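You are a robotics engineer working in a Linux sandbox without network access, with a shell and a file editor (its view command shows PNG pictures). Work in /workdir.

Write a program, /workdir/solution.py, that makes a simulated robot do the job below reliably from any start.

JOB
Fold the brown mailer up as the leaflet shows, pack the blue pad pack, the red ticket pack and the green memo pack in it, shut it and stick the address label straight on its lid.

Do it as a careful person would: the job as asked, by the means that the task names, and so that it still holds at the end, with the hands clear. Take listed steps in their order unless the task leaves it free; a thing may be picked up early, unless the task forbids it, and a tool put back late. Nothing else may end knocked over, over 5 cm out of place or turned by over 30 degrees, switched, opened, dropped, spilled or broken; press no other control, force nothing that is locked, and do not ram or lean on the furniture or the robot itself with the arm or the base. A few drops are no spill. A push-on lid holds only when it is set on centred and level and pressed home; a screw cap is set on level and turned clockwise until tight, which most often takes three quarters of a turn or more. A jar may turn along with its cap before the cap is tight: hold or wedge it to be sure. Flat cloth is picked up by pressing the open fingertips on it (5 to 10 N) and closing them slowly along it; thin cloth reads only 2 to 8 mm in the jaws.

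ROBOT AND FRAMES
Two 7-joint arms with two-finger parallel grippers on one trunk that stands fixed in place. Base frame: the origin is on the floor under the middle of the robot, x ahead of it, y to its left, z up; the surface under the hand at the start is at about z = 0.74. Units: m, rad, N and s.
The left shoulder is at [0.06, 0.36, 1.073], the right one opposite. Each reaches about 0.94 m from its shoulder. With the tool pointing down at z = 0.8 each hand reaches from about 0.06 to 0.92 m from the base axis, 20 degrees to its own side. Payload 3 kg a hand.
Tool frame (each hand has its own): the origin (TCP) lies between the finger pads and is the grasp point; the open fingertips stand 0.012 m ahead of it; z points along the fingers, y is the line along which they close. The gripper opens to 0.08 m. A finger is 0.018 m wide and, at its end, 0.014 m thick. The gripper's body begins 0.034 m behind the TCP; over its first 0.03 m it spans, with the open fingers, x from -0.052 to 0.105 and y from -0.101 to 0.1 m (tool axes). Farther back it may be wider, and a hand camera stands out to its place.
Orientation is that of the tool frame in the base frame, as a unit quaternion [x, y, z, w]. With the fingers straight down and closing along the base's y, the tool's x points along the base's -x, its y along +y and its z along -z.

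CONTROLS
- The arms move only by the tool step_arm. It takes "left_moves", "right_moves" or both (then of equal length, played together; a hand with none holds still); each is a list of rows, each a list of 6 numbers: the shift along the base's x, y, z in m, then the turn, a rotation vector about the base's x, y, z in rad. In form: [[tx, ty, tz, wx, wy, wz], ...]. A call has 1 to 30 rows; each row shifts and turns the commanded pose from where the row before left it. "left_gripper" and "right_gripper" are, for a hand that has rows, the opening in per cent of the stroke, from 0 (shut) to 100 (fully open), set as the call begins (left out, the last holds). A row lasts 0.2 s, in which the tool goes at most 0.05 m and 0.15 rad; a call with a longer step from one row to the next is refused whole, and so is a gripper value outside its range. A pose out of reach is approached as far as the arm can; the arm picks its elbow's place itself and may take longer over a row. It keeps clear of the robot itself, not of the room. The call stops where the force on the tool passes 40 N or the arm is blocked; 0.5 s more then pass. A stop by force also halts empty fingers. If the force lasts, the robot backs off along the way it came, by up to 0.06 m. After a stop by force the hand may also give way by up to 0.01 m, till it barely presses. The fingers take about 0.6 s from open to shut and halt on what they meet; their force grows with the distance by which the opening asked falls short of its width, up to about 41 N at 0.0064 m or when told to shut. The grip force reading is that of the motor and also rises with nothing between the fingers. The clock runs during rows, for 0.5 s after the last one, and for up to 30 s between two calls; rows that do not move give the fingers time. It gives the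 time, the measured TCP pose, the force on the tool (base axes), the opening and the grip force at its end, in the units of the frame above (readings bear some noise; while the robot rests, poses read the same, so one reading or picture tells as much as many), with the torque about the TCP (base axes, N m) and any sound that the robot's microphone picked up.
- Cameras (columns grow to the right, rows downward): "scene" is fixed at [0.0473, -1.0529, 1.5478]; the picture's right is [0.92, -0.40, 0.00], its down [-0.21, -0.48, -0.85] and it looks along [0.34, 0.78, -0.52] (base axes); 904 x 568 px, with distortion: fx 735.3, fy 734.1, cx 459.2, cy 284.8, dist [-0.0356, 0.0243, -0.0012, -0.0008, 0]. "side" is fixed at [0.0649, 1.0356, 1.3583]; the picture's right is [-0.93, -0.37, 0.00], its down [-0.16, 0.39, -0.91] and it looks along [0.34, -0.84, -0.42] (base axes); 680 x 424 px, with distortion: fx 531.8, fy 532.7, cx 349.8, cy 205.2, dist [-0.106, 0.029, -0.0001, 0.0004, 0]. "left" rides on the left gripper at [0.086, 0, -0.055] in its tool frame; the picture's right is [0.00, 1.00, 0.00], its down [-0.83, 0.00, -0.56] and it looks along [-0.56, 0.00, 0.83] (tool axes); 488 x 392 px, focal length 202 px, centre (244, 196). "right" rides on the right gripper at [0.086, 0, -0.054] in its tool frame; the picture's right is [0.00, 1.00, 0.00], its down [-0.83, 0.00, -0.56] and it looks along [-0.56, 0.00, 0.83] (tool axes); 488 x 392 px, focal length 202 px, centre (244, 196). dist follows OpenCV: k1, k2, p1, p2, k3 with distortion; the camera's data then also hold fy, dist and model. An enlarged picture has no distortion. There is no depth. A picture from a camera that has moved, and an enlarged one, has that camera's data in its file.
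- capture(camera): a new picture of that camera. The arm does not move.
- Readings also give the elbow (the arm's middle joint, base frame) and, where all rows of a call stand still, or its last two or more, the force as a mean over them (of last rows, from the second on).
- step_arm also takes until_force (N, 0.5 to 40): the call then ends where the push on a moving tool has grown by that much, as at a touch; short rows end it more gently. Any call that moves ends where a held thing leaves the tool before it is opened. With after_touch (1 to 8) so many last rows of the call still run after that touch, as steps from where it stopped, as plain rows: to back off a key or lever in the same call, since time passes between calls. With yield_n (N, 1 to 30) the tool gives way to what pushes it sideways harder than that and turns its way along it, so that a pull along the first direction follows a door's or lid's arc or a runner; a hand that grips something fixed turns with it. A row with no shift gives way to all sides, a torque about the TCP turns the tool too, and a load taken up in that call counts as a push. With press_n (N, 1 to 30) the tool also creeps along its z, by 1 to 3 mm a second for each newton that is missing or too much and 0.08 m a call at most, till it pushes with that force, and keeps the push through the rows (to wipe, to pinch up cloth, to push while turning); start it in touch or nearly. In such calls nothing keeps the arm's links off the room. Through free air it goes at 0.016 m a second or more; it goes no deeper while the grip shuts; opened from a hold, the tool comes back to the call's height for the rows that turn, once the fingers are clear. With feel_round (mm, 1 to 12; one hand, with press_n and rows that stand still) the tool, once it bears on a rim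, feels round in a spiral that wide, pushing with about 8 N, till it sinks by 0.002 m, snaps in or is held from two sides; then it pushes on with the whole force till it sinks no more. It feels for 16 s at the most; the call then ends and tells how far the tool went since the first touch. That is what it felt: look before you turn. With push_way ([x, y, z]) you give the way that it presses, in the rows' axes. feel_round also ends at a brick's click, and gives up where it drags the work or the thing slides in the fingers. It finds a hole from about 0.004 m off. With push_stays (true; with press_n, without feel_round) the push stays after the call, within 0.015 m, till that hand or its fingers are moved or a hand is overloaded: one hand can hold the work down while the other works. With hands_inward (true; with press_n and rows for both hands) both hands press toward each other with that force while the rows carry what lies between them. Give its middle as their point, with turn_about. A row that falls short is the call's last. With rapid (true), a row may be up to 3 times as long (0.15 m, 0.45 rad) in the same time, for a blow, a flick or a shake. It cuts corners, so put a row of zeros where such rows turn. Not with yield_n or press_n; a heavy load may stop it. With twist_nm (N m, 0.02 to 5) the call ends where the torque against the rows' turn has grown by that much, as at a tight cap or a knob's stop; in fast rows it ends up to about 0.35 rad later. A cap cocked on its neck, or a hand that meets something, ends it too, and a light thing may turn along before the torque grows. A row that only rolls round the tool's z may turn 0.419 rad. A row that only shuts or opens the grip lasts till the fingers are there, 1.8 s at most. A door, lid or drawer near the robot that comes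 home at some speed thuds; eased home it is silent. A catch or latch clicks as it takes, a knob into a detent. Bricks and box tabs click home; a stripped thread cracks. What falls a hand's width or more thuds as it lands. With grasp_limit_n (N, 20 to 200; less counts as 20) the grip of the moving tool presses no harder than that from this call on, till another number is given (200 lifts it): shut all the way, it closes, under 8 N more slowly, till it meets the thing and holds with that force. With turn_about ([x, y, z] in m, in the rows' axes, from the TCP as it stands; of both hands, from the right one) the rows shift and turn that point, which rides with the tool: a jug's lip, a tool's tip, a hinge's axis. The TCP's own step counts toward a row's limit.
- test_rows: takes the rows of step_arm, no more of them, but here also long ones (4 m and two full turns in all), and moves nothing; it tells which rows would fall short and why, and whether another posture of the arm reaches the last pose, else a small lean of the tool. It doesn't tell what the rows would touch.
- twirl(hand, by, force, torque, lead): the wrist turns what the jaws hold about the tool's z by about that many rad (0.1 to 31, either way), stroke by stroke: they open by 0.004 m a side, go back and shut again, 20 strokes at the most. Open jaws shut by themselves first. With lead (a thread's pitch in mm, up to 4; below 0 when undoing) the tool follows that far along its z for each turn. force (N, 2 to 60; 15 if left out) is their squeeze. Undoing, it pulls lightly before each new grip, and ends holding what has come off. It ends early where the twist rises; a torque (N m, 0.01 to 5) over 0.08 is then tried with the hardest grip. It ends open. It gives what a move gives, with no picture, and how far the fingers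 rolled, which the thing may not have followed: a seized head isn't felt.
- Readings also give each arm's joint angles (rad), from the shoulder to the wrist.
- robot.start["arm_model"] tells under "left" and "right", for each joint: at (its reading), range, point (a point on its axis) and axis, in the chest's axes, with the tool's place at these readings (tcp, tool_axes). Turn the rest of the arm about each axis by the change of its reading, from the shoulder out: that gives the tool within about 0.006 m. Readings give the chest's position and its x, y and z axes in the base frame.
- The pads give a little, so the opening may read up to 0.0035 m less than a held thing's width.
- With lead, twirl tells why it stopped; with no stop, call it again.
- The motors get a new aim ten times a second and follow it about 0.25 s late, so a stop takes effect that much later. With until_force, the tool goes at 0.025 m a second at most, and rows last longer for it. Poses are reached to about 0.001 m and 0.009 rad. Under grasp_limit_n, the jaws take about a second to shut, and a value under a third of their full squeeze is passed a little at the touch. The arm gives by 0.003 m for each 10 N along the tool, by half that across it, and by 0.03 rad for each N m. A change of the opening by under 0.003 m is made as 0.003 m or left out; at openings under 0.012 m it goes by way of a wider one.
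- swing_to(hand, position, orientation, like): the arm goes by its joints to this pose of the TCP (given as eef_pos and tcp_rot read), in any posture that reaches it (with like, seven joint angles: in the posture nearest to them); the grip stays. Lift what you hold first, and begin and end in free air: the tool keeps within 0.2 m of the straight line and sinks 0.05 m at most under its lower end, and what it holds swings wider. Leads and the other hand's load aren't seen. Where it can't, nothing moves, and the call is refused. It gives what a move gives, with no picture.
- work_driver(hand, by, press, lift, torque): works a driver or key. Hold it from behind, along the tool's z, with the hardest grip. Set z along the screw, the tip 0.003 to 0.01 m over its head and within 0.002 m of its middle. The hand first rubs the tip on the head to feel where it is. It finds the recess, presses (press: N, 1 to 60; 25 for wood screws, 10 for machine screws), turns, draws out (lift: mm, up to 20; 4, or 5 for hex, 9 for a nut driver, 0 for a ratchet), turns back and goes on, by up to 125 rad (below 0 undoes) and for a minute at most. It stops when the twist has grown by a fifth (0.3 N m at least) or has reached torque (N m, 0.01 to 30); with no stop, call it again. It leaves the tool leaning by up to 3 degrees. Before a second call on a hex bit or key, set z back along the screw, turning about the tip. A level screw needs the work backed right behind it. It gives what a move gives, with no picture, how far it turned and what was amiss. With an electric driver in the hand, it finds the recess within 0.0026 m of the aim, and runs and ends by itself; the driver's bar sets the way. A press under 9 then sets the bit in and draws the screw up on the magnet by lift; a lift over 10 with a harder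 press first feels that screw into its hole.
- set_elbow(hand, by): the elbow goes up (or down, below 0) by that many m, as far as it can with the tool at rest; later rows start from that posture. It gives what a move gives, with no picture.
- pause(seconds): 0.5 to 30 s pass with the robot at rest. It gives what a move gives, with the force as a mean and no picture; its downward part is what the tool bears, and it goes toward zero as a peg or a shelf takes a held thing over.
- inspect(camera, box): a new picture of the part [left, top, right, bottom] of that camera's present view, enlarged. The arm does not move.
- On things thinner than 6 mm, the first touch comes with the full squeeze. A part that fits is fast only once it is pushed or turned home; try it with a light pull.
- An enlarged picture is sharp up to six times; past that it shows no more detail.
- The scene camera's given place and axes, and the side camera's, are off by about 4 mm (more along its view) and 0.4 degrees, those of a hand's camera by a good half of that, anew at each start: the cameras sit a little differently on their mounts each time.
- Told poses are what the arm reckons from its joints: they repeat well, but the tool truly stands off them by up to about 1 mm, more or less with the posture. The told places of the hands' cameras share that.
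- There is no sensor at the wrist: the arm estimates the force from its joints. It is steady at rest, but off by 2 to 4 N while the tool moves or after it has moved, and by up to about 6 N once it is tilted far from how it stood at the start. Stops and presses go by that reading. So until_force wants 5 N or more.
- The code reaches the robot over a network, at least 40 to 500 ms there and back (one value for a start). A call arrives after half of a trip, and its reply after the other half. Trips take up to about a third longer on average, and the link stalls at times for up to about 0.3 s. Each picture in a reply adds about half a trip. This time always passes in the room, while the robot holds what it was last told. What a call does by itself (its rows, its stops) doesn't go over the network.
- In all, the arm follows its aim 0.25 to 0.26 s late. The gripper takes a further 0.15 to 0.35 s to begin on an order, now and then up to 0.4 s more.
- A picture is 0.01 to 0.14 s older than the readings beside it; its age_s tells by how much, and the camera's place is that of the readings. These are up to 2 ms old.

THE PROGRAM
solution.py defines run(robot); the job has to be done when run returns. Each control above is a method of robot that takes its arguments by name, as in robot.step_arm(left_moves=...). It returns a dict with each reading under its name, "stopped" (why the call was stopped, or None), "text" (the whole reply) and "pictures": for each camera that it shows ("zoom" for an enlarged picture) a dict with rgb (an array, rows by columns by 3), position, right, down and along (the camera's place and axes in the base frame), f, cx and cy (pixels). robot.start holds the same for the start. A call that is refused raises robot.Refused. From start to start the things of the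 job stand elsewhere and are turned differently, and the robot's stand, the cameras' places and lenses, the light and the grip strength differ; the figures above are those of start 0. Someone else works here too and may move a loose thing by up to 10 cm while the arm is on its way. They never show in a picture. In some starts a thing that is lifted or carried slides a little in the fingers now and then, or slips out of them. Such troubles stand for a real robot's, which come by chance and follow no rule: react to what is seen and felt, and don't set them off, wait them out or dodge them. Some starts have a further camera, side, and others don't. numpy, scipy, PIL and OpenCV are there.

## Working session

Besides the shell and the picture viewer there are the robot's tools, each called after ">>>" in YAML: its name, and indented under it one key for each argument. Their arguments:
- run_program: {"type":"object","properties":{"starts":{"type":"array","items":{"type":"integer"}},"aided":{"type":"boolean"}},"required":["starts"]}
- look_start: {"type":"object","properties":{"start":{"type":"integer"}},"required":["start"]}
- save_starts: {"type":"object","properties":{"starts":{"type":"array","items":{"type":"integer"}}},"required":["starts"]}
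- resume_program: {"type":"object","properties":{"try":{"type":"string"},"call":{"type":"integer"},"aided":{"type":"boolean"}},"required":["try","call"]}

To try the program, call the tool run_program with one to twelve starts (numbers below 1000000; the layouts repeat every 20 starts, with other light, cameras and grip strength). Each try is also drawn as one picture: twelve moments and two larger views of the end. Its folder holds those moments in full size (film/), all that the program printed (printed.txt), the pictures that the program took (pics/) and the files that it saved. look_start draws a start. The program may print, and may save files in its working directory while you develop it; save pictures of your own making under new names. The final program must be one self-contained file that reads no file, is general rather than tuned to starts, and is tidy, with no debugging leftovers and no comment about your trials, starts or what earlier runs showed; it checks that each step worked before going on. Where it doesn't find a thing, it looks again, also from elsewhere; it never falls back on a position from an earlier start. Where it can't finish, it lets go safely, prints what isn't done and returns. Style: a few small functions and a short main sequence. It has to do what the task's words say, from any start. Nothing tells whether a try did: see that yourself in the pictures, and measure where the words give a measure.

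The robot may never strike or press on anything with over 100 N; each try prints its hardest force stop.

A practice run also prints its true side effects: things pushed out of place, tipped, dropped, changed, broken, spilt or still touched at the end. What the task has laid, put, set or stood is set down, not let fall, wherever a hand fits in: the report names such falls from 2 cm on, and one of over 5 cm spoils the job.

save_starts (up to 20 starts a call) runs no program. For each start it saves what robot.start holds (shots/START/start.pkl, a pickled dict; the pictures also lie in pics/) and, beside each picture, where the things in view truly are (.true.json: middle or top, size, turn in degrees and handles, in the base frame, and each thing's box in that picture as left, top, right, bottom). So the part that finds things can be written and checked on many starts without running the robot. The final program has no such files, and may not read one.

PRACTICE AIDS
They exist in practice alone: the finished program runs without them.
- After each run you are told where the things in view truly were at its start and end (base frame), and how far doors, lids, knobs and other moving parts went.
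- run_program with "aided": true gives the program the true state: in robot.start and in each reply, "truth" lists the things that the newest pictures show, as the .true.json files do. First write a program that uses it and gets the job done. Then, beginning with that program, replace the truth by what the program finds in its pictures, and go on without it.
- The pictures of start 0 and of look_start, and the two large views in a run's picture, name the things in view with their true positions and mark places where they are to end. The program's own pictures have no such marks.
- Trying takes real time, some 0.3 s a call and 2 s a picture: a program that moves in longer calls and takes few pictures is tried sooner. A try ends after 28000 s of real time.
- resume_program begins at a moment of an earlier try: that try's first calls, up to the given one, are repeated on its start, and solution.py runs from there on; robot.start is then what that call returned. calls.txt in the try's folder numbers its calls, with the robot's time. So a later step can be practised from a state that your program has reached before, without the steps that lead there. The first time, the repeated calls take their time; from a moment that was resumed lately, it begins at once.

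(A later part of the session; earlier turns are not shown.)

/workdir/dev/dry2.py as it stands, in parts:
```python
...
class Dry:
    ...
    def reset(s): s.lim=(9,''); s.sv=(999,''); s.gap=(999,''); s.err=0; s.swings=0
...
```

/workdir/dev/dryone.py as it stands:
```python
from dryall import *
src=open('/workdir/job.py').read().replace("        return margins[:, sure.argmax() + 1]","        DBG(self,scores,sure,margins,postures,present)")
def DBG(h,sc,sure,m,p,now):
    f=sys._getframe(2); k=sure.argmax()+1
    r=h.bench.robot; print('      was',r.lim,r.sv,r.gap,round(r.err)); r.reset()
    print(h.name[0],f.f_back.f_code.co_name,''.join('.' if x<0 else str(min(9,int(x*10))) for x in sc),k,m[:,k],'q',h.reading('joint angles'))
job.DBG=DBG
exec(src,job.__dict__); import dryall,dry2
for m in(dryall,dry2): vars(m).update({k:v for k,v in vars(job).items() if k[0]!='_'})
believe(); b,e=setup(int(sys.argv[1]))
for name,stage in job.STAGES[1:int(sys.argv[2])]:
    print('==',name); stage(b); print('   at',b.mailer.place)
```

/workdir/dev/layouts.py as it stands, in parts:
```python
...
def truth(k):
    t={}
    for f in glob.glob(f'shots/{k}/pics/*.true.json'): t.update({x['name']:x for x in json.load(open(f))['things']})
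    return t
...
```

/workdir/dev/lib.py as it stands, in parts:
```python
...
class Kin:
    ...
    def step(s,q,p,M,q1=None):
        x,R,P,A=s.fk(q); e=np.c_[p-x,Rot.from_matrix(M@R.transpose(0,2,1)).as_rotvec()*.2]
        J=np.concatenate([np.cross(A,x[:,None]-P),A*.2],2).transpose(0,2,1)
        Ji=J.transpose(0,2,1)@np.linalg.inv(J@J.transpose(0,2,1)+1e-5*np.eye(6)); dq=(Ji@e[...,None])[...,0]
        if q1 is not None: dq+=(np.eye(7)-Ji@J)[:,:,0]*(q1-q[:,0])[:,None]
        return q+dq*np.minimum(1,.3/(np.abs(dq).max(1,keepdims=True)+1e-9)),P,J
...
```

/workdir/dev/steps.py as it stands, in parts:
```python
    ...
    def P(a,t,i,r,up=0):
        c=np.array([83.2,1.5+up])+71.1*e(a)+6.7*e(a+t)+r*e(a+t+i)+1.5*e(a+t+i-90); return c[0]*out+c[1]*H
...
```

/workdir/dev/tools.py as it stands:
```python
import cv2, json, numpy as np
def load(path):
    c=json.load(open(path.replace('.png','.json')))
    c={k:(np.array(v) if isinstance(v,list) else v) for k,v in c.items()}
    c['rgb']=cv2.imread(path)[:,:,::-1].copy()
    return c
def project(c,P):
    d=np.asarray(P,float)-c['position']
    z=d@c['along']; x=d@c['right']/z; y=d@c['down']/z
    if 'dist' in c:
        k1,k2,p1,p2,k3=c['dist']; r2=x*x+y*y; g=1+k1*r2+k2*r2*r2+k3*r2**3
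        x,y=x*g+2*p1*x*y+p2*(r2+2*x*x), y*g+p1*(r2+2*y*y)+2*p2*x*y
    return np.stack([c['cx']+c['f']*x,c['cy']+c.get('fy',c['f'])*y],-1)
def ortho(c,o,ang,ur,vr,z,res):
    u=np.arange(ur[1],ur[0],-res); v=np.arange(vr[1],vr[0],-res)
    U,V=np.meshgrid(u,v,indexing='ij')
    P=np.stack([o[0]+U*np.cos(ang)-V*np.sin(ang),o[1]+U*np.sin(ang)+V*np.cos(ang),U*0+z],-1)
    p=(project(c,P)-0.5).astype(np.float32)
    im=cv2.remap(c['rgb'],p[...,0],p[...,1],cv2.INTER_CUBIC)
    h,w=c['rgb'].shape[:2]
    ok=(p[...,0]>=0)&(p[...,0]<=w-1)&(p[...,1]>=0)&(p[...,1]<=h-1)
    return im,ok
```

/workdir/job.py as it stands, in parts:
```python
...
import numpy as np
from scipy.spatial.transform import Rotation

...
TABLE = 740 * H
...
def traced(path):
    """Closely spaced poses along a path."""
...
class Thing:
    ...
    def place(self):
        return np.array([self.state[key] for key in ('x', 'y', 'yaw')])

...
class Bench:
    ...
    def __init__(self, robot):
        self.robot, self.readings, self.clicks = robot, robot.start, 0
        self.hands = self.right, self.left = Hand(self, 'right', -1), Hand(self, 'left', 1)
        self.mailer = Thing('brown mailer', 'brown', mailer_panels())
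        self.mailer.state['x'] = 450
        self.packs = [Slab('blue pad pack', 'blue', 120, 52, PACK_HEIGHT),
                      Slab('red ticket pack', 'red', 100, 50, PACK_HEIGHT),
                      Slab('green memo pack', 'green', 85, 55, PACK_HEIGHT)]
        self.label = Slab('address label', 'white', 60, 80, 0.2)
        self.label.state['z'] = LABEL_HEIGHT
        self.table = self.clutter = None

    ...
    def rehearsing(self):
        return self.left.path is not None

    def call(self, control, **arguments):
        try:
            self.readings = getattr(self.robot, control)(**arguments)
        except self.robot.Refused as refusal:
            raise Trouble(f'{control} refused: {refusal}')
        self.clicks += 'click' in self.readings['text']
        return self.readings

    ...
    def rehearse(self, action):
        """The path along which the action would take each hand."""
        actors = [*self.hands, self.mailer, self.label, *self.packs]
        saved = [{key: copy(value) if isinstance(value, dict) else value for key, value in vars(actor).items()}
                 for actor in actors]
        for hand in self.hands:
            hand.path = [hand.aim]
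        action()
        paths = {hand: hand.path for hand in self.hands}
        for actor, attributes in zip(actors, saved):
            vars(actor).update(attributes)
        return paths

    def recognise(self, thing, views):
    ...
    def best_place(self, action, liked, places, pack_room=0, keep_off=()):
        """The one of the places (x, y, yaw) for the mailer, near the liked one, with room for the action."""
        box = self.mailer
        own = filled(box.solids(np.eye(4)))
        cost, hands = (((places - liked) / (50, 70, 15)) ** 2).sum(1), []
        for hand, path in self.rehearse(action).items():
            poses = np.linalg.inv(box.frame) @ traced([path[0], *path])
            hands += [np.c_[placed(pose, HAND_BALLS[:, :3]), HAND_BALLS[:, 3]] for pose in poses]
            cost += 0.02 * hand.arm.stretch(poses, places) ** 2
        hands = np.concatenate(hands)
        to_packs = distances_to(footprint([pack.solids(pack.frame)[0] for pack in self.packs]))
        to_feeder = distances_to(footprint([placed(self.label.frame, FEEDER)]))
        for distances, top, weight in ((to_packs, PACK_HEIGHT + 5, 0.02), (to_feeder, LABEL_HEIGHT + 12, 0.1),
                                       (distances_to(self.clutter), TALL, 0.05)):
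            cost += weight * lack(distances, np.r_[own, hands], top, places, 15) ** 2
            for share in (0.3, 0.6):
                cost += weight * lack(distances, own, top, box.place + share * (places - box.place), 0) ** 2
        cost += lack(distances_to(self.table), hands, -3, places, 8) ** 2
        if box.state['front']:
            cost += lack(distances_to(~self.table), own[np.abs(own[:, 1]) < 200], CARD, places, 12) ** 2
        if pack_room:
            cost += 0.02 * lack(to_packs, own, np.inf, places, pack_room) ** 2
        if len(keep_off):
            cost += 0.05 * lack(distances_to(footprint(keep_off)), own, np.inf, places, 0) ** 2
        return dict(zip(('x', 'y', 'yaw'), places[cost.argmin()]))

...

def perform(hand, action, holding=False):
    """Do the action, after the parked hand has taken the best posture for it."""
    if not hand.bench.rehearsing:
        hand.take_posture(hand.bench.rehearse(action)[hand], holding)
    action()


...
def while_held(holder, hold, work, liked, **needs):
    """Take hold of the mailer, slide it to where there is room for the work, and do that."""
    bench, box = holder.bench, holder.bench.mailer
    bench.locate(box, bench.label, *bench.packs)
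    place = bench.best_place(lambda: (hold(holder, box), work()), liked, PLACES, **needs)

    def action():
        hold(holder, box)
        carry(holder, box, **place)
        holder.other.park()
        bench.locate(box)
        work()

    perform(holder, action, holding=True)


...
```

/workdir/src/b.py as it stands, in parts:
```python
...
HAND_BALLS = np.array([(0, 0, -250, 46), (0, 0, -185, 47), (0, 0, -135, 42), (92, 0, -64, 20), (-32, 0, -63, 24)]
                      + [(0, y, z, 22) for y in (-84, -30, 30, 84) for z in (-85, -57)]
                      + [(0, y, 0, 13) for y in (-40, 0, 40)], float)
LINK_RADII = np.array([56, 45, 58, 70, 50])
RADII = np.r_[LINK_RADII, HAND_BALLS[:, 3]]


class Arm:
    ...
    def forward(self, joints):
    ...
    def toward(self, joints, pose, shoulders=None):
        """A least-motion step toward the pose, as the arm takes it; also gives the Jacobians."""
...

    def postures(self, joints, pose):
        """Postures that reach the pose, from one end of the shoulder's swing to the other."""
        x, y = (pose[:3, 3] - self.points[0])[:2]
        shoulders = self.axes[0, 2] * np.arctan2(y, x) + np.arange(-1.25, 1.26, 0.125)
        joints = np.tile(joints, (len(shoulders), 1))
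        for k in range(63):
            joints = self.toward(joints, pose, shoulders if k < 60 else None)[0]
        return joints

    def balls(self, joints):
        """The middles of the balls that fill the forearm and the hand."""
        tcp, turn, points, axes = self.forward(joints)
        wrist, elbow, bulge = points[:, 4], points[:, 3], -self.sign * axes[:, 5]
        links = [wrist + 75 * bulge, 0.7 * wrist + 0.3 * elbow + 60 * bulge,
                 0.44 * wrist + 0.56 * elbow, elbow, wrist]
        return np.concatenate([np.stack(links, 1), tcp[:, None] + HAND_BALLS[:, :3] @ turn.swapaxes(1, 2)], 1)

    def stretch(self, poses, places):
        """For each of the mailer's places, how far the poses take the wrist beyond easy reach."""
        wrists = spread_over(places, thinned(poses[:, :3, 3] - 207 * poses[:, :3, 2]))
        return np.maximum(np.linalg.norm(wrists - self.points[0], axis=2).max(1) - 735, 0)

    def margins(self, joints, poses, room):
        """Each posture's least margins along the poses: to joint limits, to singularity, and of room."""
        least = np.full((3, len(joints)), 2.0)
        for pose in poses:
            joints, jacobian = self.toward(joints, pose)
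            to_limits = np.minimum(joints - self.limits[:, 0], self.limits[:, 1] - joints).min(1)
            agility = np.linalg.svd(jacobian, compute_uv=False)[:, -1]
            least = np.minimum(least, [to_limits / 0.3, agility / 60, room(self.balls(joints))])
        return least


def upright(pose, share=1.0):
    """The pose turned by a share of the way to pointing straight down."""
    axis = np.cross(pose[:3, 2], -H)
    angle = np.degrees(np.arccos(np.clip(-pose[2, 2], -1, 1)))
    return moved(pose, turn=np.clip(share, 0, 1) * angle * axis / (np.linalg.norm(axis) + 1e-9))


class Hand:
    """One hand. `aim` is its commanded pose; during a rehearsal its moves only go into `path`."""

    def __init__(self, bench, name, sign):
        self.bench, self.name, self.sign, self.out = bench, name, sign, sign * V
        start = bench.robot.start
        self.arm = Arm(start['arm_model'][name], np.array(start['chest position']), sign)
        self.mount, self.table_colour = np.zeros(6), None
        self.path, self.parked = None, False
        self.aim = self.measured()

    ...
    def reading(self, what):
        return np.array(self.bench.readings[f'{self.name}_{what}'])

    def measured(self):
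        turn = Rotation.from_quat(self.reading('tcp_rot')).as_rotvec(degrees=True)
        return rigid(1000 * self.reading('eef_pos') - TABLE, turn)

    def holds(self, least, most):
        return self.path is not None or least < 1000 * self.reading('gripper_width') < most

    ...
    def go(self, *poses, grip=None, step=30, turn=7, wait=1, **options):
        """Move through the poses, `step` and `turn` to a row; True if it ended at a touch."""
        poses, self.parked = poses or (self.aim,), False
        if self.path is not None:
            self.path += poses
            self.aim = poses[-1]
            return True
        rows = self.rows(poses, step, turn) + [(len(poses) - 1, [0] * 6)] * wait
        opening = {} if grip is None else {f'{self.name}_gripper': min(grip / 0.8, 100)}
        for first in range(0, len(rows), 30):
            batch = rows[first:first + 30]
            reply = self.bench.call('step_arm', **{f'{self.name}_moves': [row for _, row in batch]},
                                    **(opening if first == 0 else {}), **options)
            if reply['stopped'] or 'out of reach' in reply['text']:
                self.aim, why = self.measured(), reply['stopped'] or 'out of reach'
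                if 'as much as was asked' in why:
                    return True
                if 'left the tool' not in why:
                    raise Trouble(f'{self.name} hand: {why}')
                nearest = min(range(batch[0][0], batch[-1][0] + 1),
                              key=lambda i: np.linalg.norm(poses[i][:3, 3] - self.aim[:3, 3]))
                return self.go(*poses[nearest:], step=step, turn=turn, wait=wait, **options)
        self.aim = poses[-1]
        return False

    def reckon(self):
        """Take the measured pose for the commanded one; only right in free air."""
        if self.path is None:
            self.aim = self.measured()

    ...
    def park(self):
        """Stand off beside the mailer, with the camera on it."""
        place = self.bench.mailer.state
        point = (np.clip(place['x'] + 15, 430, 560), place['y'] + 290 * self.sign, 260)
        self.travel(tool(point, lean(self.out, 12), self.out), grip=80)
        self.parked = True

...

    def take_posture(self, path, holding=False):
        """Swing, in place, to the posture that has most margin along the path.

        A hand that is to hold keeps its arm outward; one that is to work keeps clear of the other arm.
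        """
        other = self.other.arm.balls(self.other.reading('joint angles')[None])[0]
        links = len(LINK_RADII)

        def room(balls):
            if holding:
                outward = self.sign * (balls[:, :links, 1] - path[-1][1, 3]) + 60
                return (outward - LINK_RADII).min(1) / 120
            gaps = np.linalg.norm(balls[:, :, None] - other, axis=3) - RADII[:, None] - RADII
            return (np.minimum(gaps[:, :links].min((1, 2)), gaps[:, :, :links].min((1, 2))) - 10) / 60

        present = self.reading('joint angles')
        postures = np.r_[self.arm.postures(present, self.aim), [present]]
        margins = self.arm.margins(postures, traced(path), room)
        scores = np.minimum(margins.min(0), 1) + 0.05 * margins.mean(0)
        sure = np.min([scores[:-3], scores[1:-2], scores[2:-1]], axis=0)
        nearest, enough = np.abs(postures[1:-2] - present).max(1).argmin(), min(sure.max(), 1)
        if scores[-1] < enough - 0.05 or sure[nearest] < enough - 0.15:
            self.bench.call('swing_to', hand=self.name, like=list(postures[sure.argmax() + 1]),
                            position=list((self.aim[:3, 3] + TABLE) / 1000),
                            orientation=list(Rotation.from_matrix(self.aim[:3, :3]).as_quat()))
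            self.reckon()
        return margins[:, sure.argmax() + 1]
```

```bash
cd /workdir; python - <<'E'
s=open('src/b.py').read()
s=s.replace("""                outward = self.sign * (balls[:, :links, 1] - path[-1][1, 3]) + 60
                return (outward - LINK_RADII).min(1) / 120
""","""                return (self.sign * balls[:, ELBOW, 1] - 100) / 500
""").replace("RADII = np.r_[LINK_RADII","ELBOW = 3\nRADII = np.r_[LINK_RADII").replace("keeps its arm outward","keeps its elbow outward")
s=s.replace("""        return np.maximum(np.linalg.norm(wrists - self.points[0], axis=2).max(1) - 735, 0)""",
"""        reach = np.linalg.norm(wrists - self.points[0], axis=2)
        return np.maximum(reach.max(1) - 735, 0) + np.maximum(340 - reach.min(1), 0)""").replace("take the wrist beyond easy reach","take the wrist out of easy reach")
open('src/b.py','w').write(s)
E
cat src/[abcd].py > job.py; cd dev; cat >> dryone.py <<'E'
E
python - <<'E'
s=open('dryone.py').read()
s=s.replace("def DBG(","""src=src.replace("cost += ","cost = cost + TERM(cost) * 0 + ").replace("        return dict(zip(('x', 'y', 'yaw'), places","        SHOW(cost,places,liked)\\n        return dict(zip(('x', 'y', 'yaw'), places")
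T=[]
def TERM(c): T.append(c.copy()); return 0
def SHOW(c,pl,liked):
    D=np.diff(np.r_[[0*c],T,[c]],axis=0); T.clear(); names='like stretchR stretchL packs p3 p6 feeder f3 f6 clutter c3 c6 under a b c'.split()
    for i in(np.abs((pl-liked)/(1,1,.2)).sum(1).argmin(),c.argmin()): print('   place',pl[i],' '.join(f'{n}={d:.1f}' for n,d in zip(names,D[:,i]) if d>.05))
job.TERM=TERM; job.SHOW=SHOW
def DBG(""").replace("print('      was',r.lim,r.sv,r.gap,round(r.err)); r.reset()","(r.lim[0]<.1 or r.sv[0]<22 or r.gap[0]<25) and print('      was',r.lim,r.sv,r.gap,round(r.err)); r.reset()").replace("    print(h.name[0]","    if m[:,k].min()<.6: print(h.name[0]")
open('dryone.py','w').write(s)
E
for k in 18 0 5; do OMP_NUM_THREADS=1 python dryone.py $k 20; done
```

```text
== raise the front wall
   place [461. -28.  -5.] packs=8.0 under=3721.0
   place [401. -38.  -5.] like=1.4
r raise_front_wall ....000344443322211.53 9 [1.06 1.37 0.41] q [-0.05 -0.47  0.05  2.71  0.29  0.92 -1.75]
   at [401. -38.  -5.]
== raise the back wall
   place [462.   40.    7.5] stretchL=22.7 packs=33.6 p3=2.0 p6=18.0
   place [414. -32.   0.] like=2.3 stretchR=4.0 stretchL=20.7 packs=1.3 feeder=0.1
r while_held ..001112232221......73 10 [0.4  0.29 0.28] q [ 0.   -0.47  0.    2.71  0.27  0.91 -1.73]
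      was (0.13, 99, 'r4 hold_front') (19, 'r hold_front') (200, 'r hold_front') 0
l work ...0221.22222222222..2 15 [1.   1.32 0.23] q [ 0.89 -0.58 -0.71  2.71 -0.22  0.85 -1.18]
      was (0.2, 152, 'r4 pin') (30, 'r release_front') (5, 'r carry') 0
   at [414. -32.   0.]
== close the left side
   place [486.  -32.   -7.5] packs=49.9
   place [426.  -56.    7.5] like=2.8 packs=3.4
r while_held .001223433333322.12593 8 [0.74 0.45 0.37] q [ 0.12 -0.47 -0.1   2.71  0.21  0.9  -1.67]
l crease ......123321.........3 9 [0.39 0.29 0.74] q [ 0.23 -0.39  0.02  2.66  0.28  0.84 -1.51]
      was (0.12, 253, 'l6 fold_back_ear') (20, 'l fold_back_ear') (46, 'l park') 0
l crease ........11111111111..1 17 [0.84 0.64 0.16] q [ 0.86 -0.48 -0.62  2.67 -0.1   0.82 -1.22]
      was (0.25, 281, 'l4 fold_front_ear') (38, 'l fold_front_ear') (20, 'l fold_front_ear') 0
l work ...................... 9 [ 1.25  1.52 -0.23] q [ 0.64 -0.43 -0.39  2.67  0.06  0.81 -1.34]
      was (0.37, 315, 'l4 park') (93, 'l nudge_back_wall') (-4, 'l nudge_back_wall') 0
l work ...................... 4 [ 0.79  0.51 -0.41] q [-0.44 -0.49  0.67  2.63  0.63  0.97 -1.77]
   at [426.  -56.    7.5]
== close the right side
   place [486.   28.    7.5] packs=8.0 feeder=532.4
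   place [450.   88.   -7.5] like=2.4
      was (0.21, 386, 'r4 park') (32, 'l raise_side') (-15, 'l lock_side') 0
l while_held .00113333233222211..71 6 [0.58 0.52 0.35] q [-0.19 -0.43  0.43  2.65  0.49  0.9  -1.67]
r work ...4665553433210.....5 5 [1.11 0.62 0.59] q [-0.26 -0.34  0.56  2.55  0.5   0.88 -1.61]
   at [450.   88.   -7.5]
== fold the right wing
   place [486.   16.    7.5] packs=0.5 feeder=52.9
   place [486.  16.  15.] like=0.2 packs=0.3
l while_held ...................... 1 [-3.01  0.99  0.42] q [-2.15  0.72  2.05  2.58 -0.5   1.   -1.27]
      was (0.0, 550, 'l3 hold_side') (21, 'l hold_side') (224, 'l carry') 0
   at [486.  16.  15.]
== fold the left wing and the tuck
   place [486.  -20.   -7.5] 
   place [486.  -20.   -7.5] 
      was (0.0, 590, 'l3 release_side') (43, 'l release_side') (52, 'r fold_wing') 0
r while_held ...00.1..........111.. 18 [1.05 0.28 0.15] q [ 1.19 -0.45 -1.05  2.5  -0.24  0.86 -1.23]
      was (0.32, 611, 'r7 carry') (17, 'r hold_side') (265, 'r hold_side') 0
l crease ...................... 1 [-4.6   0.38  1.31] q [-1.81  0.57  1.97  2.49 -0.41  0.9  -1.1 ]
      was (0.47, 619, 'l3 fold_wing') (30, 'l fold_wing') (4, 'l fold_wing') 0
l crease .....................5 1 [-2.11  1.79  1.17] q [-1.78  0.62  1.95  2.48 -0.46  0.91 -1.06]
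   at [486.  -20.   -7.5]
== put the packs in
   place [474.  -56.   -7.5] stretchL=1.8
   place [474. -56.   0.] like=0.1
      was (0.31, 660, 'r7 release_side') (18, 'l park') (79, 'l open_lid') 0
l while_held .....................3 1 [-3.18  0.95  0.39] q [-1.85  0.53  2.01  2.49 -0.36  0.88 -1.14]
      was (0.45, 681, 'l4 release_front') (10, 'l hold_front') (281, 'l park') 0
l pack_up 20123333333333332105.2 7 [0.3  0.37 2.  ] q [-0.09 -0.25  0.31  2.51  0.38  0.86 -1.61]
   at [474. -56.   0.]
== shut the lid
      was (0.09, 759, 'l4 fetch') (23, 'l fetch') (144, 'l stow') 0
   at [474. -56.   0.]
== stick the label on
   place [500.   4.   0.] 
   place [500.   4.   0.] 
l stick_label 0210............00003. 1 [1.97 0.21 0.19] q [-0.99 -0.36  1.03  2.43  0.63  1.01 -1.93]
   at [500.   4.   0.]
== raise the front wall
   place [461. -32. -20.] packs=12.5 p3=4.5 p6=6.5 under=18496.0
   place [321. -82. -20.] like=8.3 stretchL=0.2
r raise_front_wall .....00033444433322170 12 [0.73 1.47 0.42] q [ 0.21 -0.48 -0.33  2.7   0.07  0.92 -1.7 ]
   at [321. -82. -20.]
== raise the back wall
   place [462.   40.    7.5] stretchL=22.7 packs=40.5 p3=12.5 p6=13.5
   place [414.  -44.    7.5] like=2.3 stretchR=3.0 stretchL=13.8 packs=27.3 p3=2.0 p6=12.5
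r while_held ...................... 4 [-0.13  1.22 -0.09] q [-0.79 -0.56  0.65  2.67  0.61  1.08 -2.13]
      was (0.0, 114, 'r4 hold_front') (75, 'r hold_front') (204, 'r carry') 0
l work ..122...22222222222..2 15 [1.08 1.2  0.21] q [ 0.92 -0.57 -0.71  2.7  -0.21  0.84 -1.15]
      was (0.27, 166, 'r4 release_front') (72, 'l sweep_back_wall') (2, 'r carry') 0
   at [414.  -44.    7.5]
== close the left side
   place [486.  -32.   -7.5] packs=56.2 p3=12.5 p6=12.5
   place [510.  124.   -7.5] like=5.0 packs=8.0 p3=12.5 p6=12.5
r while_held ...0222222211110....6. 5 [0.91 0.62 0.23] q [-0.56 -0.53  0.54  2.69  0.56  1.02 -1.98]
l work .33222110............0 2 [1.87 0.93 0.26] q [-1.12 -0.23  0.91  2.38  0.46  1.   -2.06]
   at [510.  124.   -7.5]
== close the right side
   place [486.   28.    7.5] p3=4.5 p6=3.9 feeder=902.5
   place [546.   64.   22.5] like=2.4 p3=0.5 p6=2.0 clutter=0.2
l while_held 11334444333333322211.3 5 [1.37 0.39 0.4 ] q [-0.11 -0.14 -0.07  2.39  0.24  0.94 -1.9 ]
r crease 44432110.............. 1 [2.   0.96 0.4 ] q [-0.87 -0.07  1.06  2.28  0.35  0.88 -1.6 ]
r crease 4433210..............2 1 [2.   0.43 0.36] q [-0.87 -0.07  1.06  2.28  0.35  0.88 -1.6 ]
      was (0.72, 472, 'r4 fold_front_ear') (17, 'r park') (32, 'r fold_front_ear') 0
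r work ...................... 1 [-2.22  1.64 -0.36] q [-1.52  0.23  1.75  2.3  -0.03  0.84 -1.32]
   at [546.   64.   22.5]
== fold the right wing
   place [486.   16.    7.5] 
   place [486.   16.    7.5] 
      was (0.42, 532, 'l4 park') (24, 'l raise_side') (-16, 'r raise_side') 0
l while_held ....00111............. 7 [0.96 0.82 0.11] q [-0.37 -0.06  0.31  2.31  0.29  0.93 -1.8 ]
   at [486.   16.    7.5]
== fold the left wing and the tuck
   place [486.  -20.   -7.5] 
   place [486.  -20.   -7.5] 
r while_held ...00011..........0111 6 [0.74 0.65 0.1 ] q [-0.31 -0.25  0.43  2.49  0.4   0.9  -1.72]
   at [486.  -20.   -7.5]
== put the packs in
   place [474.  -56.   -7.5] stretchL=1.8
   place [474.  -32.   -7.5] like=0.1
l while_held 0113333332222111100..3 6 [1.48 0.66 0.32] q [-0.3  -0.25  0.43  2.49  0.4   0.89 -1.71]
l pack_up ..00111111100001000011 8 [0.09 0.24 1.81] q [-0.14 -0.27  0.3   2.52  0.37  0.88 -1.66]
   at [474.  -32.   -7.5]
== shut the lid
      was (0.03, 796, 'l4 stow') (16, 'l fetch') (118, 'l stow') 0
   at [474.  -32.   -7.5]
== stick the label on
   place [500.   -2.   -7.5] 
   place [500.   -2.   -7.5] 
r stick_label ...................... 19 [-3.3   0.13  2.  ] q [ 1.18 -0.65 -1.14  2.52 -0.47  0.95 -1.16]
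      was (0.0, 887, 'r4 peel') (15, 'r lay_label') (218, 'r lay_label') 206
l stick_label 0.............00000.0. 17 [1.9  1.   0.02] q [ 1.03 -0.32 -0.92  2.46 -0.06  0.85 -1.41]
   at [500.   -2.   -7.5]
== raise the front wall
   place [459.  33.  -4.] feeder=90.0 under=3136.0
   place [407.  53.  -4.] like=1.2
l raise_front_wall ....000344443322211.43 9 [1.07 1.38 0.41] q [ 0.2  -0.48 -0.25  2.71  0.12  0.9  -1.66]
   at [407.  53.  -4.]
== raise the back wall
   place [462.   40.    7.5] stretchL=22.8 feeder=592.2 clutter=0.8
   place [402. 100. -15.] like=4.9 stretchL=0.6
r while_held 00000221111000......60 6 [0.8  0.27 0.2 ] q [-0.19 -0.47  0.43  2.68  0.51  0.91 -1.68]
      was (0.2, 161, 'l4 sweep_back_wall') (21, 'r release_front') (1, 'r carry') 0
   at [402. 100. -15.]
== close the left side
   place [486.  -32.   -7.5] feeder=67.5
   place [474. -32. -15.] like=0.3
r while_held .000122222212221111.22 6 [0.99 0.38 0.26] q [-0.07 -0.42  0.44  2.64  0.49  0.87 -1.55]
   at [474. -32. -15.]
== close the right side
   place [486.   28.    7.5] feeder=978.6 f3=2.5 f6=22.5
   place [438. 124. -15.] like=5.2 feeder=0.4
l while_held 0013441233333222211273 4 [0.49 0.8  0.39] q [ 0.31 -0.26 -0.14  2.53  0.23  0.84 -1.55]
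      was (0.0, 407, 'r2 perform') (49, 'l carry') (243, 'r park') 0
r crease ...................... 9 [-5.78  1.31  0.67] q [ 0.44  1.73  2.86  3.04 -2.33  3.12 -0.34]
      was (0.0, 420, 'r2 fold_back_ear') (50, 'l carry') (33, 'r park') 374
r crease ...................... 1 [-3.27  0.91  0.15] q [-1.15  1.73  1.93  2.45 -1.34  1.72 -0.25]
      was (0.0, 452, 'r7 fold_front_ear') (95, 'r perform') (19, 'r fold_front_ear') 0
r work ...................... 11 [-6.41  0.92 -0.56] q [ 0.58  1.73  2.86  3.04 -2.82  3.12 -0.74]
   at [438. 124. -15.]
== fold the right wing
   place [486.   16.    7.5] feeder=808.6
   place [522. 148.  15.] like=4.0 stretchR=0.1
      was (0.0, 479, 'r2 raise_side') (50, 'l raise_side') (2, 'r raise_side') 557
l while_held .....00...0.......0..0 5 [ 0.51  0.5  -0.01] q [-0.77 -0.41  0.54  2.59  0.48  1.02 -2.12]
      was (0.02, 560, 'r2 park') (36, 'l carry') (178, 'l carry') 0
r crease ...................... 1 [-2.81  1.35  0.09] q [-0.97  1.68  1.9   2.18 -1.4   1.7  -0.34]
   at [522. 148.  15.]
== fold the left wing and the tuck
   place [486.  -20.   -7.5] 
   place [486.  -20.   -7.5] 
      was (0.0, 564, 'r2 fold_wing') (27, 'l release_side') (33, 'r fold_wing') 0
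r while_held ...................... 1 [-2.33  1.3   0.49] q [-0.99  1.62  1.87  2.18 -1.36  1.65 -0.35]
   at [486.  -20.   -7.5]
== put the packs in
   place [474.  -56.   -7.5] stretchL=1.8 feeder=40.0
   place [462.  -32.   -7.5] like=0.2
      was (0.0, 668, 'r2 park') (68, 'l park') (71, 'l open_lid') 0
l while_held 0100133333222211100..0 6 [1.38 0.62 0.34] q [-0.3  -0.25  0.43  2.49  0.4   0.89 -1.71]
      was (0.0, 687, 'r2 park') (39, 'l release_front') (314, 'l hold_front') 384
r pack_up ...................... 9 [-5.96  1.19  0.46] q [ 0.24  1.73  2.86  3.02 -1.99  3.12 -0.41]
      was (0.0, 702, 'r2 pin_rim') (40, 'r pin_rim') (341, 'r pin_rim') 336
l pack_up 12333333333330..155..3 6 [0.33 0.4  2.  ] q [ 0.02 -0.3   0.16  2.56  0.33  0.86 -1.62]
   at [462.  -32.   -7.5]
== shut the lid
      was (0.0, 796, 'r2 perform') (24, 'l fetch') (125, 'l stow') 384
r shut_lid ...................... 9 [-5.96  1.19  0.46] q [ 0.24  1.73  2.86  3.02 -1.99  3.12 -0.41]
      was (0.0, 805, 'r2 pin_rim') (40, 'r pin_rim') (351, 'r pin_rim') 336
   at [462.  -32.   -7.5]
== stick the label on
   place [500.   -2.   -7.5] 
   place [500.   -2.   -7.5] 
      was (0.01, 859, 'r2 unpin') (54, 'l tuck_in') (178, 'l tuck_in') 0
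r stick_label ...................... 1 [-4.47  0.76  2.  ] q [-1.59  1.59  1.91  2.47 -1.19  1.63 -0.65]
      was (0.0, 889, 'r5 peel') (91, 'r peel') (233, 'r lay_label') 0
l stick_label 000...........00000150 19 [0.12 0.95 0.17] q [-1.05 -0.41  1.09  2.42  0.68  1.03 -1.96]
   at [500.   -2.   -7.5]
```

```bash
cd /workdir; cp -r src /tmp/src_v1; python - <<'E'
s=open('src/b.py').read()
a=s.index("    def postures(self, joints, pose):"); b=s.index("    def balls(self, joints):")
s=s[:a]+'''    def postures(self, pose):
        """Postures that reach a parking pose, from one end of the shoulder's swing to the other."""
        x, y = (pose[:3, 3] - self.points[0])[:2]
        shoulders = self.axes[0, 2] * np.arctan2(y, x) + np.arange(-1.3, 1.31, 0.1)
        joints = np.tile(PARKED, (len(shoulders), 1))
        for k in range(43):
            joints = self.toward(joints, pose, shoulders if k < 40 else None)[0]
        return joints

    def follow(self, joints, pose):
        """The next postures on the way, and their margins to the joints' limits and to a singularity."""
        joints, jacobian = self.toward(joints, pose)
        to_limits = np.minimum(joints - self.limits[:, 0], self.limits[:, 1] - joints)
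        return joints, np.c_[to_limits / 0.3, np.linalg.svd(jacobian, compute_uv=False)[:, -1] / 50]

'''+s[b:]
a=s.index("    def margins(self, joints, poses, room):"); b=s.index("def upright(")
s=s[:a].rstrip()+'''


def room_between(first, second):
    """The margin between two arms' balls, for each pair of their postures; the hands may come close."""
    links = len(LINK_RADII)
    gaps = cdist(first.reshape(-1, 3), second.reshape(-1, 3)).reshape(len(first), len(RADII), len(second), -1)
    gaps -= RADII[:, None, None] + RADII
    return (np.minimum(gaps[:, :links].min((1, 3)), gaps[..., :links].min((1, 3))) - 10) / 50


def strain(margins):
    return np.clip(1 - margins, 0, 3) ** 2


'''+s[b:]
s=s.replace("ELBOW = 3\n","").replace("RADII = np.r_[LINK_RADII, HAND_BALLS[:, 3]]\n","RADII = np.r_[LINK_RADII, HAND_BALLS[:, 3]]\nPARKED = np.array([0, -0.35, 0, 2.6, 0.25, 0.85, -1.6])\n")
a=s.index("    def take_posture(self")
s=s[:a]+'''    def strains(self, postures, script):
        """How hard the script is from each posture, if the other hand takes its best ones whenever it is free to."""
        other = self.other
        joints = {self: postures, other: other.reading('joint angles')[None]}
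        balls = {hand: hand.arm.balls(joints[hand]) for hand in joints}
        margins = {hand: np.ones((1, 1)) for hand in joints}
        total, room = 0, np.ones((1, 1))

        def least_of_other():
            return (strain(room) + strain(margins[other]).sum(1)).min(1)

        for hand, pose, free in script:
            if free and hand is self:
                break
            if free:
                total += least_of_other()
                joints[other], margins[other], room = other.arm.postures(pose), np.ones((1, 1)), 1
            joints[hand], present = hand.arm.follow(joints[hand], pose)
            margins[hand], balls[hand] = np.minimum(margins[hand], present), hand.arm.balls(joints[hand])
            room = np.minimum(room, room_between(balls[self], balls[other]))
        return total + least_of_other() + strain(margins[self]).sum(1)

    def take_posture(self, script):
        """Swing, in place, to the posture from which the script is easiest."""
        postures = np.r_[self.arm.postures(self.aim), [self.reading('joint angles')]]
        strains = self.strains(postures, script)
        sure = np.convolve(strains[:-1], (0.3, 0.4, 0.3), 'valid') + 1e-3 * np.abs(postures[1:-2, 0])
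        nearest = np.abs(postures[1:-2] - postures[-1]).max(1).argmin()
        if max(strains[-1], sure[nearest]) > sure.min() + 0.02:
            self.bench.call('swing_to', hand=self.name, like=list(postures[sure.argmin() + 1]),
                            position=list((self.aim[:3, 3] + TABLE) / 1000),
                            orientation=list(Rotation.from_matrix(self.aim[:3, :3]).as_quat()))
            self.reckon()
        return sure
'''
s=s.replace("during a rehearsal its moves only go into `path`","during a rehearsal its moves only go into the script")
s=s.replace("self.path, self.parked = None, False","self.parked = False")
s=s.replace("return self.path is not None or least","return self.bench.rehearsing or least")
s=s.replace("""        if self.path is not None:
            self.path += poses
""","""        if self.bench.rehearsing:
            self.bench.script += [(self, pose, False) for pose in traced([self.aim, *poses])]
""").replace("        if self.path is None:\n            self.aim = self.measured()","        if not self.bench.rehearsing:\n            self.aim = self.measured()")
s=s.replace("""        place = self.bench.mailer.state
        point = (np.clip(place['x'] + 15, 430, 560), place['y'] + 290 * self.sign, 260)
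""","""        point = (470, self.bench.mailer.state['y'] + 290 * self.sign, 260)
""")
open('src/b.py','w').write(s)

s=open('src/a.py').read()
s=s.replace("from scipy.spatial.transform","from scipy.spatial.distance import cdist\nfrom scipy.spatial.transform")
open('src/a.py','w').write(s)

s=open('src/c.py').read()
s=s.replace("self.robot, self.readings, self.clicks = robot, robot.start, 0","self.robot, self.readings, self.clicks, self.script = robot, robot.start, 0, None")
s=s.replace("return self.left.path is not None","return self.script is not None")
s=s.replace('''"""The path along which the action would take each hand."""''','''"""The action's script: (hand, pose, whether the hand may take a new posture there), step by step."""''')
s=s.replace("""        for hand in self.hands:
            hand.path = [hand.aim]
        action()
        paths = {hand: hand.path for hand in self.hands}
        for actor, attributes in zip(actors, saved):
            vars(actor).update(attributes)
        return paths
""","""        script = self.script = []
        action()
        self.script = None
        for actor, attributes in zip(actors, saved):
            vars(actor).update(attributes)
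        return script
""")
s=s.replace("""        for hand, path in self.rehearse(action).items():
            poses = np.linalg.inv(box.frame) @ traced([path[0], *path])
""","""        script = self.rehearse(action)
        for hand in {hand for hand, _, _ in script}:
            poses = np.linalg.inv(box.frame) @ [pose for mover, pose, _ in script if mover is hand]
""")
s=s.replace('''def perform(hand, action, holding=False):
    """Do the action, after the parked hand has taken the best posture for it."""
    if not hand.bench.rehearsing:
        hand.take_posture(hand.bench.rehearse(action)[hand], holding)
    action()''','''def perform(hand, action):
    """Do the action, after the parked hand has taken the best posture for it."""
    if hand.bench.rehearsing:
        hand.bench.script.append((hand, hand.aim, True))
    else:
        hand.take_posture(hand.bench.rehearse(action))
    action()''')
open('src/c.py','w').write(s)
s=open('src/d.py').read()
s=s.replace(", holding=True","")
open('src/d.py','w').write(s)
E
cat src/[abcd].py > job.py; cd dev; python - <<'E'
s=open('dryone.py').read()
s=s.replace('"        return margins[:, sure.argmax() + 1]","        DBG(self,scores,sure,margins,postures,present)"','"        return sure","        DBG(self,sure)"')
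a=s.index("def DBG("); b=s.index("job.DBG=")
s=s[:a]+'''def DBG(h,sure):
    f=sys._getframe(2); r=h.bench.robot
    if r.lim[0]<.1 or r.sv[0]<22 or r.gap[0]<25: print('      was',r.lim,r.sv,r.gap,round(r.err))
    r.reset()
    if sure.min()>.15: print(h.name[0],f.f_back.f_code.co_name,''.join('.' if x>2 else str(min(9,int(x*5))) for x in sure),sure.argmin(),round(sure.min(),2))
'''+s[b:]
open('dryone.py','w').write(s)
E
for k in 18 0 5; do time OMP_NUM_THREADS=1 python dryone.py $k 20; done
```

```text
== raise the front wall
   place [461. -28.  -5.] packs=8.0 under=3721.0
   place [401. -38.  -5.] like=1.4
   at [401. -38.  -5.]
== raise the back wall
   place [462.   40.    7.5] stretchR=22.7 packs=33.6 p3=2.0 p6=18.0
   place [414. -32.   0.] like=2.3 stretchR=20.7 stretchL=4.0 packs=1.3 feeder=0.1
r while_held 3345667766666778......... 0 0.67
l work ..9.8765433334445567889.. 11 0.67
      was (0.28, 149, 'r4 release_front') (73, 'l sweep_back_wall') (16, 'r carry') 0
   at [414. -32.   0.]
== close the left side
   place [486.  -32.   -7.5] packs=49.9
   place [426.  -56.    7.5] like=2.8 packs=3.4
r while_held .......................63 24 0.75
      was (0.09, 235, 'r1 hold_front') (32, 'r hold_front') (268, 'r hold_front') 0
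   at [426.  -56.    7.5]
== close the right side
   place [486.   28.    7.5] packs=8.0 feeder=532.4
   place [450.   88.   -7.5] like=2.4
l while_held .....7223579............. 6 0.5
r work ..951111112222333456..... 5 0.27
   at [450.   88.   -7.5]
== fold the right wing
   place [486.   16.    7.5] packs=0.5 feeder=52.9
   place [486.  16.  15.] like=0.2 packs=0.3
   at [486.  16.  15.]
== fold the left wing and the tuck
   place [486.  -20.   -7.5] stretchL=9.6
   place [510.  -20.   -7.5] like=0.2
r while_held 11112576566666655566632.. 0 0.25
l crease 66764111112222222334559.8 6 0.27
   at [510.  -20.   -7.5]
== put the packs in
   place [474.  -56.   -7.5] stretchR=1.8
   place [474. -56.   0.] like=0.1
l while_held 65432111111111111112..... 6 0.31
l pack_up 43211111111111111123..... 15 0.4
      was (0.47, 758, 'l4 park') (81, 'l fetch') (21, 'l park') 0
l pack_up 643222111111111111111126. 18 0.4
      was (0.46, 786, 'l4 perform') (75, 'l park') (21, 'l park') 0
l pack_up ....9876655555566667..... 12 1.19
   at [474. -56.   0.]
== shut the lid
      was (0.09, 795, 'l4 fetch') (23, 'l fetch') (21, 'l park') 0
l crease 5455544444444444444444... 19 0.9
      was (0.46, 852, 'l4 park') (75, 'l lower_lid') (13, 'l lower_lid') 0
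l crease 32233211111111111111118.. 7 0.21
   at [474. -56.   0.]
== stick the label on
   place [500.   4.   0.] 
   place [500.   4.   0.] 
   at [500.   4.   0.]
== raise the front wall
   place [461. -32. -20.] packs=12.5 p3=4.5 p6=6.5 under=18496.0
   place [321. -82. -20.] like=8.3
   at [321. -82. -20.]
== raise the back wall
   place [462.   40.    7.5] stretchR=22.7 packs=40.5 p3=12.5 p6=13.5
   place [414.  -44.    7.5] like=2.3 stretchR=13.8 stretchL=3.0 packs=27.3 p3=2.0 p6=12.5
r while_held ..888889................. 4 1.66
      was (0.0, 114, 'r4 hold_front') (72, 'r hold_front') (207, 'r carry') 0
l work .........8223334556789... 10 0.47
      was (0.27, 166, 'r4 release_front') (14, 'l sweep_back_wall') (24, 'r carry') 0
   at [414.  -44.    7.5]
== close the left side
   place [486.  -32.   -7.5] packs=56.2 p3=12.5 p6=12.5
   place [ 450. -104.  -15.] like=2.0 stretchR=8.5 stretchL=11.3 packs=3.4 p3=8.0 p6=4.5
r while_held ......................754 24 0.96
      was (0.06, 259, 'r1 carry') (25, 'r carry') (267, 'r hold_front') 0
l crease 4444333333333334443334... 8 0.67
      was (0.04, 291, 'r1 carry') (20, 'r carry') (136, 'l fold_back_ear') 0
l work ..966666666667789........ 4 1.2
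   at [ 450. -104.  -15.]
== close the right side
   place [486.   28.    7.5] feeder=902.5
   place [510.  64. -15.] like=2.7 packs=0.5 feeder=0.4
      was (0.04, 343, 'r1 raise_side') (16, 'r release_front') (64, 'l lock_side') 0
l while_held ...5012335678899........6 4 0.17
   at [510.  64. -15.]
== fold the right wing
   place [486.   16.    7.5] stretchR=31.3
   place [498.  16.   0.] like=0.3
l while_held 12223....976666679...8... 0 0.37
r crease 6765333334444555666666688 5 0.6
   at [498.  16.   0.]
== fold the left wing and the tuck
   place [486.  -20.   -7.5] 
   place [486.  -20.   -7.5] 
   at [486.  -20.   -7.5]
== put the packs in
   place [474.  -56.   -7.5] stretchR=1.8
   place [474.  -32.   -7.5] like=0.1
l while_held 8777754444444444434459... 17 0.8
l pack_up ..998642222222222222358.. 14 0.4
      was (0.33, 739, 'l4 stow') (44, 'l fetch') (21, 'l park') 0
l pack_up .74211111111111111235.... 15 0.39
      was (0.44, 784, 'l4 park') (85, 'l fetch') (21, 'l park') 0
l pack_up ......99988888888889..... 14 1.69
   at [474.  -32.   -7.5]
== shut the lid
      was (0.03, 786, 'l4 fetch') (17, 'l fetch') (21, 'l park') 0
l crease 8766544444444444444445... 19 0.93
      was (0.44, 842, 'l4 park') (74, 'l lower_lid') (12, 'l park') 0
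l crease 54332111111111111111117.. 7 0.22
   at [474.  -32.   -7.5]
== stick the label on
   place [500.   -2.   -7.5] 
   place [500.   -2.   -7.5] 
r stick_label ......................... 21 9.98
      was (0.0, 894, 'r4 peel') (14, 'r lay_label') (196, 'r lay_label') 206
l stick_label 6566678888877665555479952 24 0.57
   at [500.   -2.   -7.5]
== raise the front wall
   place [459.  33.  -4.] feeder=90.0 under=3136.0
   place [407.  53.  -4.] like=1.2
   at [407.  53.  -4.]
== raise the back wall
   place [462.   40.    7.5] stretchR=22.8 feeder=592.2 clutter=0.8
   place [402. 100. -15.] like=4.9 stretchR=0.6
r while_held 568.9877777789998........ 0 1.03
l work .......666555667789...... 10 1.06
      was (0.2, 167, 'l4 sweep_back_wall') (60, 'r pin') (9, 'r carry') 0
   at [402. 100. -15.]
== close the left side
   place [486.  -32.   -7.5] feeder=67.5
   place [474. -32. -15.] like=0.3
r while_held .....81111112347......... 9 0.27
   at [474. -32. -15.]
== close the right side
   place [486.   28.    7.5] stretchR=3.4 feeder=978.6 f3=2.5 f6=22.5
   place [438. 124. -15.] like=5.2 feeder=0.4
l while_held ....4589...............52 24 0.55
r work 666422223454322222336.... 15 0.44
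   at [438. 124. -15.]
== fold the right wing
   place [486.   16.    7.5] feeder=808.6
   place [522. 148.  15.] like=4.0 stretchL=0.1
l while_held 344567................... 0 0.79
r crease 7642333444555555554556... 3 0.57
   at [522. 148.  15.]
== fold the left wing and the tuck
   place [486.  -20.   -7.5] stretchL=47.6
   place [510. -20.   0.] like=0.4
      was (0.31, 591, 'l4 release_side') (60, 'r park') (24, 'r fold_wing') 0
r while_held 233333333443210........7. 14 0.2
   at [510. -20.   0.]
== put the packs in
   place [474.  -56.   -7.5] stretchR=1.8 feeder=40.0
   place [462.  -32.   -7.5] like=0.2
l while_held 1233333211111111111118... 0 0.22
l pack_up 7311111111111111123.....9 7 0.38
      was (0.47, 743, 'l4 park') (46, 'l park') (21, 'l park') 0
l pack_up .511111111111111235.....9 6 0.38
      was (0.46, 771, 'l4 park') (78, 'l park') (21, 'l park') 0
l pack_up ......7555555679.....6... 9 1.1
   at [462.  -32.   -7.5]
== shut the lid
      was (0.1, 775, 'l4 fetch') (24, 'l fetch') (21, 'l park') 0
l crease 7776544444444444444445... 19 0.95
      was (0.46, 831, 'l4 park') (55, 'l lower_lid') (12, 'l lower_lid') 0
l crease 54322111111111111111117.. 7 0.22
   at [462.  -32.   -7.5]
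== stick the label on
   place [500.   -2.   -7.5] 
   place [500.   -2.   -7.5] 
r stick_label ......................... 24 5.44
      was (0.0, 895, 'r5 peel') (45, 'r peel') (233, 'r lay_label') 0
   at [500.   -2.   -7.5]
real	0m13.136s
user	0m12.129s
sys	0m0.944s

real	0m12.900s
user	0m11.961s
sys	0m0.928s

real	0m13.258s
user	0m12.291s
sys	0m0.951s
```

```bash
cd /workdir/dev; cat > /tmp/t.py <<'E'
import sys; sys.path[:0]=['/workdir/dev']
from dryall import *
a=Dry(18).arm['left']
for q4 in(3.04,2.94,2.84,2.74,.1,.4,.7):
    q=np.array([[0,0,0,q4,0,1,0.]]); P=a.forward(q)[2][0]; print(q4,round(np.linalg.norm(P[4]-P[0])),end='; ')
print(); print(a.points)
os.chdir('/workdir'); names=set()
for k in range(20):
    t=truth(k); o=''
    for n in('blue pad pack','red ticket pack','green memo pack'):
        c=np.array(t[n]['centre'])*1000; o+=f"({c[0]:.0f},{c[1]:.0f},{(t[n]['yaw']+90)%180-90:.0f})d{np.hypot(c[0]-60,c[1]-360):.0f} "
    o+=' '.join(f"{n[:9]}({v['centre'][0]*1000:.0f},{v['centre'][1]*1000:.0f})" for n,v in t.items() if n not in('blue pad pack','red ticket pack','green memo pack','brown mailer','address label') and 'centre' in v)
    print(k,o)
E
python /tmp/t.py
```

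```text
3.04 211; 2.94 244; 2.84 277; 2.74 309; 0.1 707; 0.4 719; 0.7 714; 
[[ 60.  360.  333.1]
 [ 60.  360.  333.1]
 [-53.9 365.8 627.8]
 [ 22.6 357.  657.5]
 [392.7 320.1 531.5]
 [392.7 320.1 531.5]
 [480.4 311.8 424.6]]
0 (436,201,-83)d408 (605,192,84)d570 (326,205,75)d308 label fee(584,-330) brown mai(492,-253) brown mai(526,-161) brown mai(409,-228) brown mai(602,-189) brown mai(445,-132) brown mai(558,-68) brown mai(323,-214) brown mai(479,-35) brown mai(310,-251)
1 (540,322,11)d482 (585,219,14)d544 (340,358,65)d280 label fee(552,-217) brown mai(583,-101) brown mai(580,-3) brown mai(661,0) brown mai(497,-110) brown mai(399,185) brown mai(495,-7) brown mai(401,147) brown mai(413,-130) brown mai(414,-169)
2 (642,255,-6)d591 (639,142,-17)d619 (401,231,84)d365 label fee(700,-275) brown mai(506,204) brown mai(574,-129) brown mai(494,168) brown mai(683,-63) brown mai(606,-37) brown mai(491,-106) brown mai(482,132) brown mai(525,-9) brown mai(557,88)
3 (556,289,-13)d501 (641,172,-15)d611 (341,314,-22)d285 brown mai(625,-45) brown mai(534,-135) label fee(579,-288) brown mai(544,-37) brown mai(553,60) mailer le(853,119) brown mai(448,-131) brown mai(459,-29) brown mai(467,73) brown mai(361,-139)
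4 (634,336,31)d575 (630,238,-1)d583 (443,350,55)d383 brown mai(562,-151) brown mai(553,-114) brown mai(466,-117) brown mai(570,-188) label fee(685,-219) brown mai(632,-78) brown mai(441,-17) brown mai(481,193) brown mai(610,22) brown mai(490,156)
5 (614,412,42)d556 (605,283,0)d550 (392,375,18)d332 label fee(611,-174) brown mai(574,-6) brown mai(487,-5) brown mai(398,-54) brown mai(396,-92) brown mai(401,-16) brown mai(581,92) brown mai(496,97) brown mai(662,86) brown mai(317,6)
6 (686,348,79)d626 (565,309,-19)d508 (566,422,48)d510 brown mai(651,55) brown mai(549,-24) label fee(648,-152) brown mai(571,72) mailer le(861,76) brown mai(464,-10) brown mai(487,90) brown mai(591,168) brown mai(443,299) brown mai(435,262)
7 (752,134,48)d728 (393,155,-83)d391 (542,174,7)d517 label fee(642,-333) brown mai(576,-232) brown mai(490,-247) brown mai(494,67) brown mai(489,-286) brown mai(579,-129) brown mai(662,-229) brown mai(489,-324) brown mai(494,30) brown mai(664,-131)
8 (519,225,6)d478 (560,128,14)d551 (378,264,37)d332 label fee(537,-311) brown mai(505,-195) brown mai(612,-124) mailer le(828,-98) brown mai(533,-101) brown mai(421,-176) brown mai(451,-78) brown mai(560,-7) brown mai(422,135) brown mai(335,-168)
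9 (679,350,-32)d619 (698,238,9)d650 (413,321,-57)d355 brown mai(497,-46) brown mai(465,220) brown mai(416,-13) brown mai(395,-45) brown mai(587,251) brown mai(572,-89) brown mai(375,-77) brown mai(567,220) brown mai(554,40) brown mai(546,187)
10 (729,252,-29)d678 (733,136,30)d709 (490,240,83)d446 brown mai(577,181) brown mai(567,144) label fee(696,-293) brown mai(583,-130) brown mai(667,-147) brown mai(486,-161) brown mai(557,107) brown mai(477,-198) brown mai(496,-123) brown mai(470,113)
11 (632,302,29)d575 (747,200,82)d705 (419,250,59)d375 brown mai(550,-154) brown mai(563,156) brown mai(584,-57) brown mai(464,-142) brown mai(634,-177) brown mai(452,-179) brown mai(665,-84) brown mai(551,120) brown mai(440,-215) brown mai(388,-100)
12 (603,255,28)d553 (622,120,3)d611 (425,246,-79)d382 brown mai(476,-200) brown mai(486,-237) brown mai(495,-274) brown mai(555,-163) brown mai(389,-204) brown mai(532,-63) brown mai(638,-138) brown mai(591,52) brown mai(364,-105) label fee(709,-302)
13 (568,219,45)d527 (665,99,14)d659 (380,184,84)d365 label fee(619,-328) brown mai(481,-281) brown mai(481,-319) brown mai(482,-242) brown mai(567,-226) brown mai(653,-222) brown mai(396,-225) brown mai(569,-123) brown mai(483,73) brown mai(483,35)
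14 (641,353,23)d581 (596,252,-15)d547 (391,344,71)d331 brown mai(505,-20) brown mai(587,7) brown mai(480,80) brown mai(427,-58) brown mai(563,102) brown mai(437,-95) label fee(623,-184) brown mai(447,-132) brown mai(537,196) brown mai(642,123)
15 (685,262,-55)d633 (642,143,-6)d621 (424,239,-48)d384 label fee(679,-336) brown mai(515,-243) brown mai(502,-208) brown mai(488,-172) brown mai(562,-126) brown mai(641,-91) brown mai(402,-187) brown mai(571,92) brown mai(527,-29) brown mai(607,1)
16 (659,399,71)d600 (534,382,33)d475 (362,400,57)d305 brown mai(631,27) brown mai(584,-59) brown mai(556,68) brown mai(506,-22) brown mai(452,240) brown mai(703,-11) brown mai(677,114) label fee(597,-197) brown mai(572,281) brown mai(603,159)
17 (481,238,-83)d438 (626,241,41)d578 (359,246,53)d320 label fee(559,-312) brown mai(568,-133) mailer le(821,-83) brown mai(485,-158) brown mai(546,-38) brown mai(625,-19) brown mai(424,-268) brown mai(415,-231) brown mai(463,-57) brown mai(406,-193)
18 (601,227,19)d557 (578,139,-2)d563 (365,236,29)d329 label fee(606,-298) brown mai(558,-140) brown mai(472,-138) brown mai(648,-49) brown mai(567,-43) brown mai(411,167) brown mai(482,-36) brown mai(408,129) brown mai(382,-186) brown mai(385,-147)
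19 (684,288,-35)d628 (444,410,-79)d387 (631,412,-83)d573 brown mai(556,18) brown mai(640,-2) brown mai(450,263) brown mai(587,116) brown mai(469,27) brown mai(668,92) brown mai(458,-11) label fee(662,-187) brown mai(447,-47) brown mai(559,328)
```

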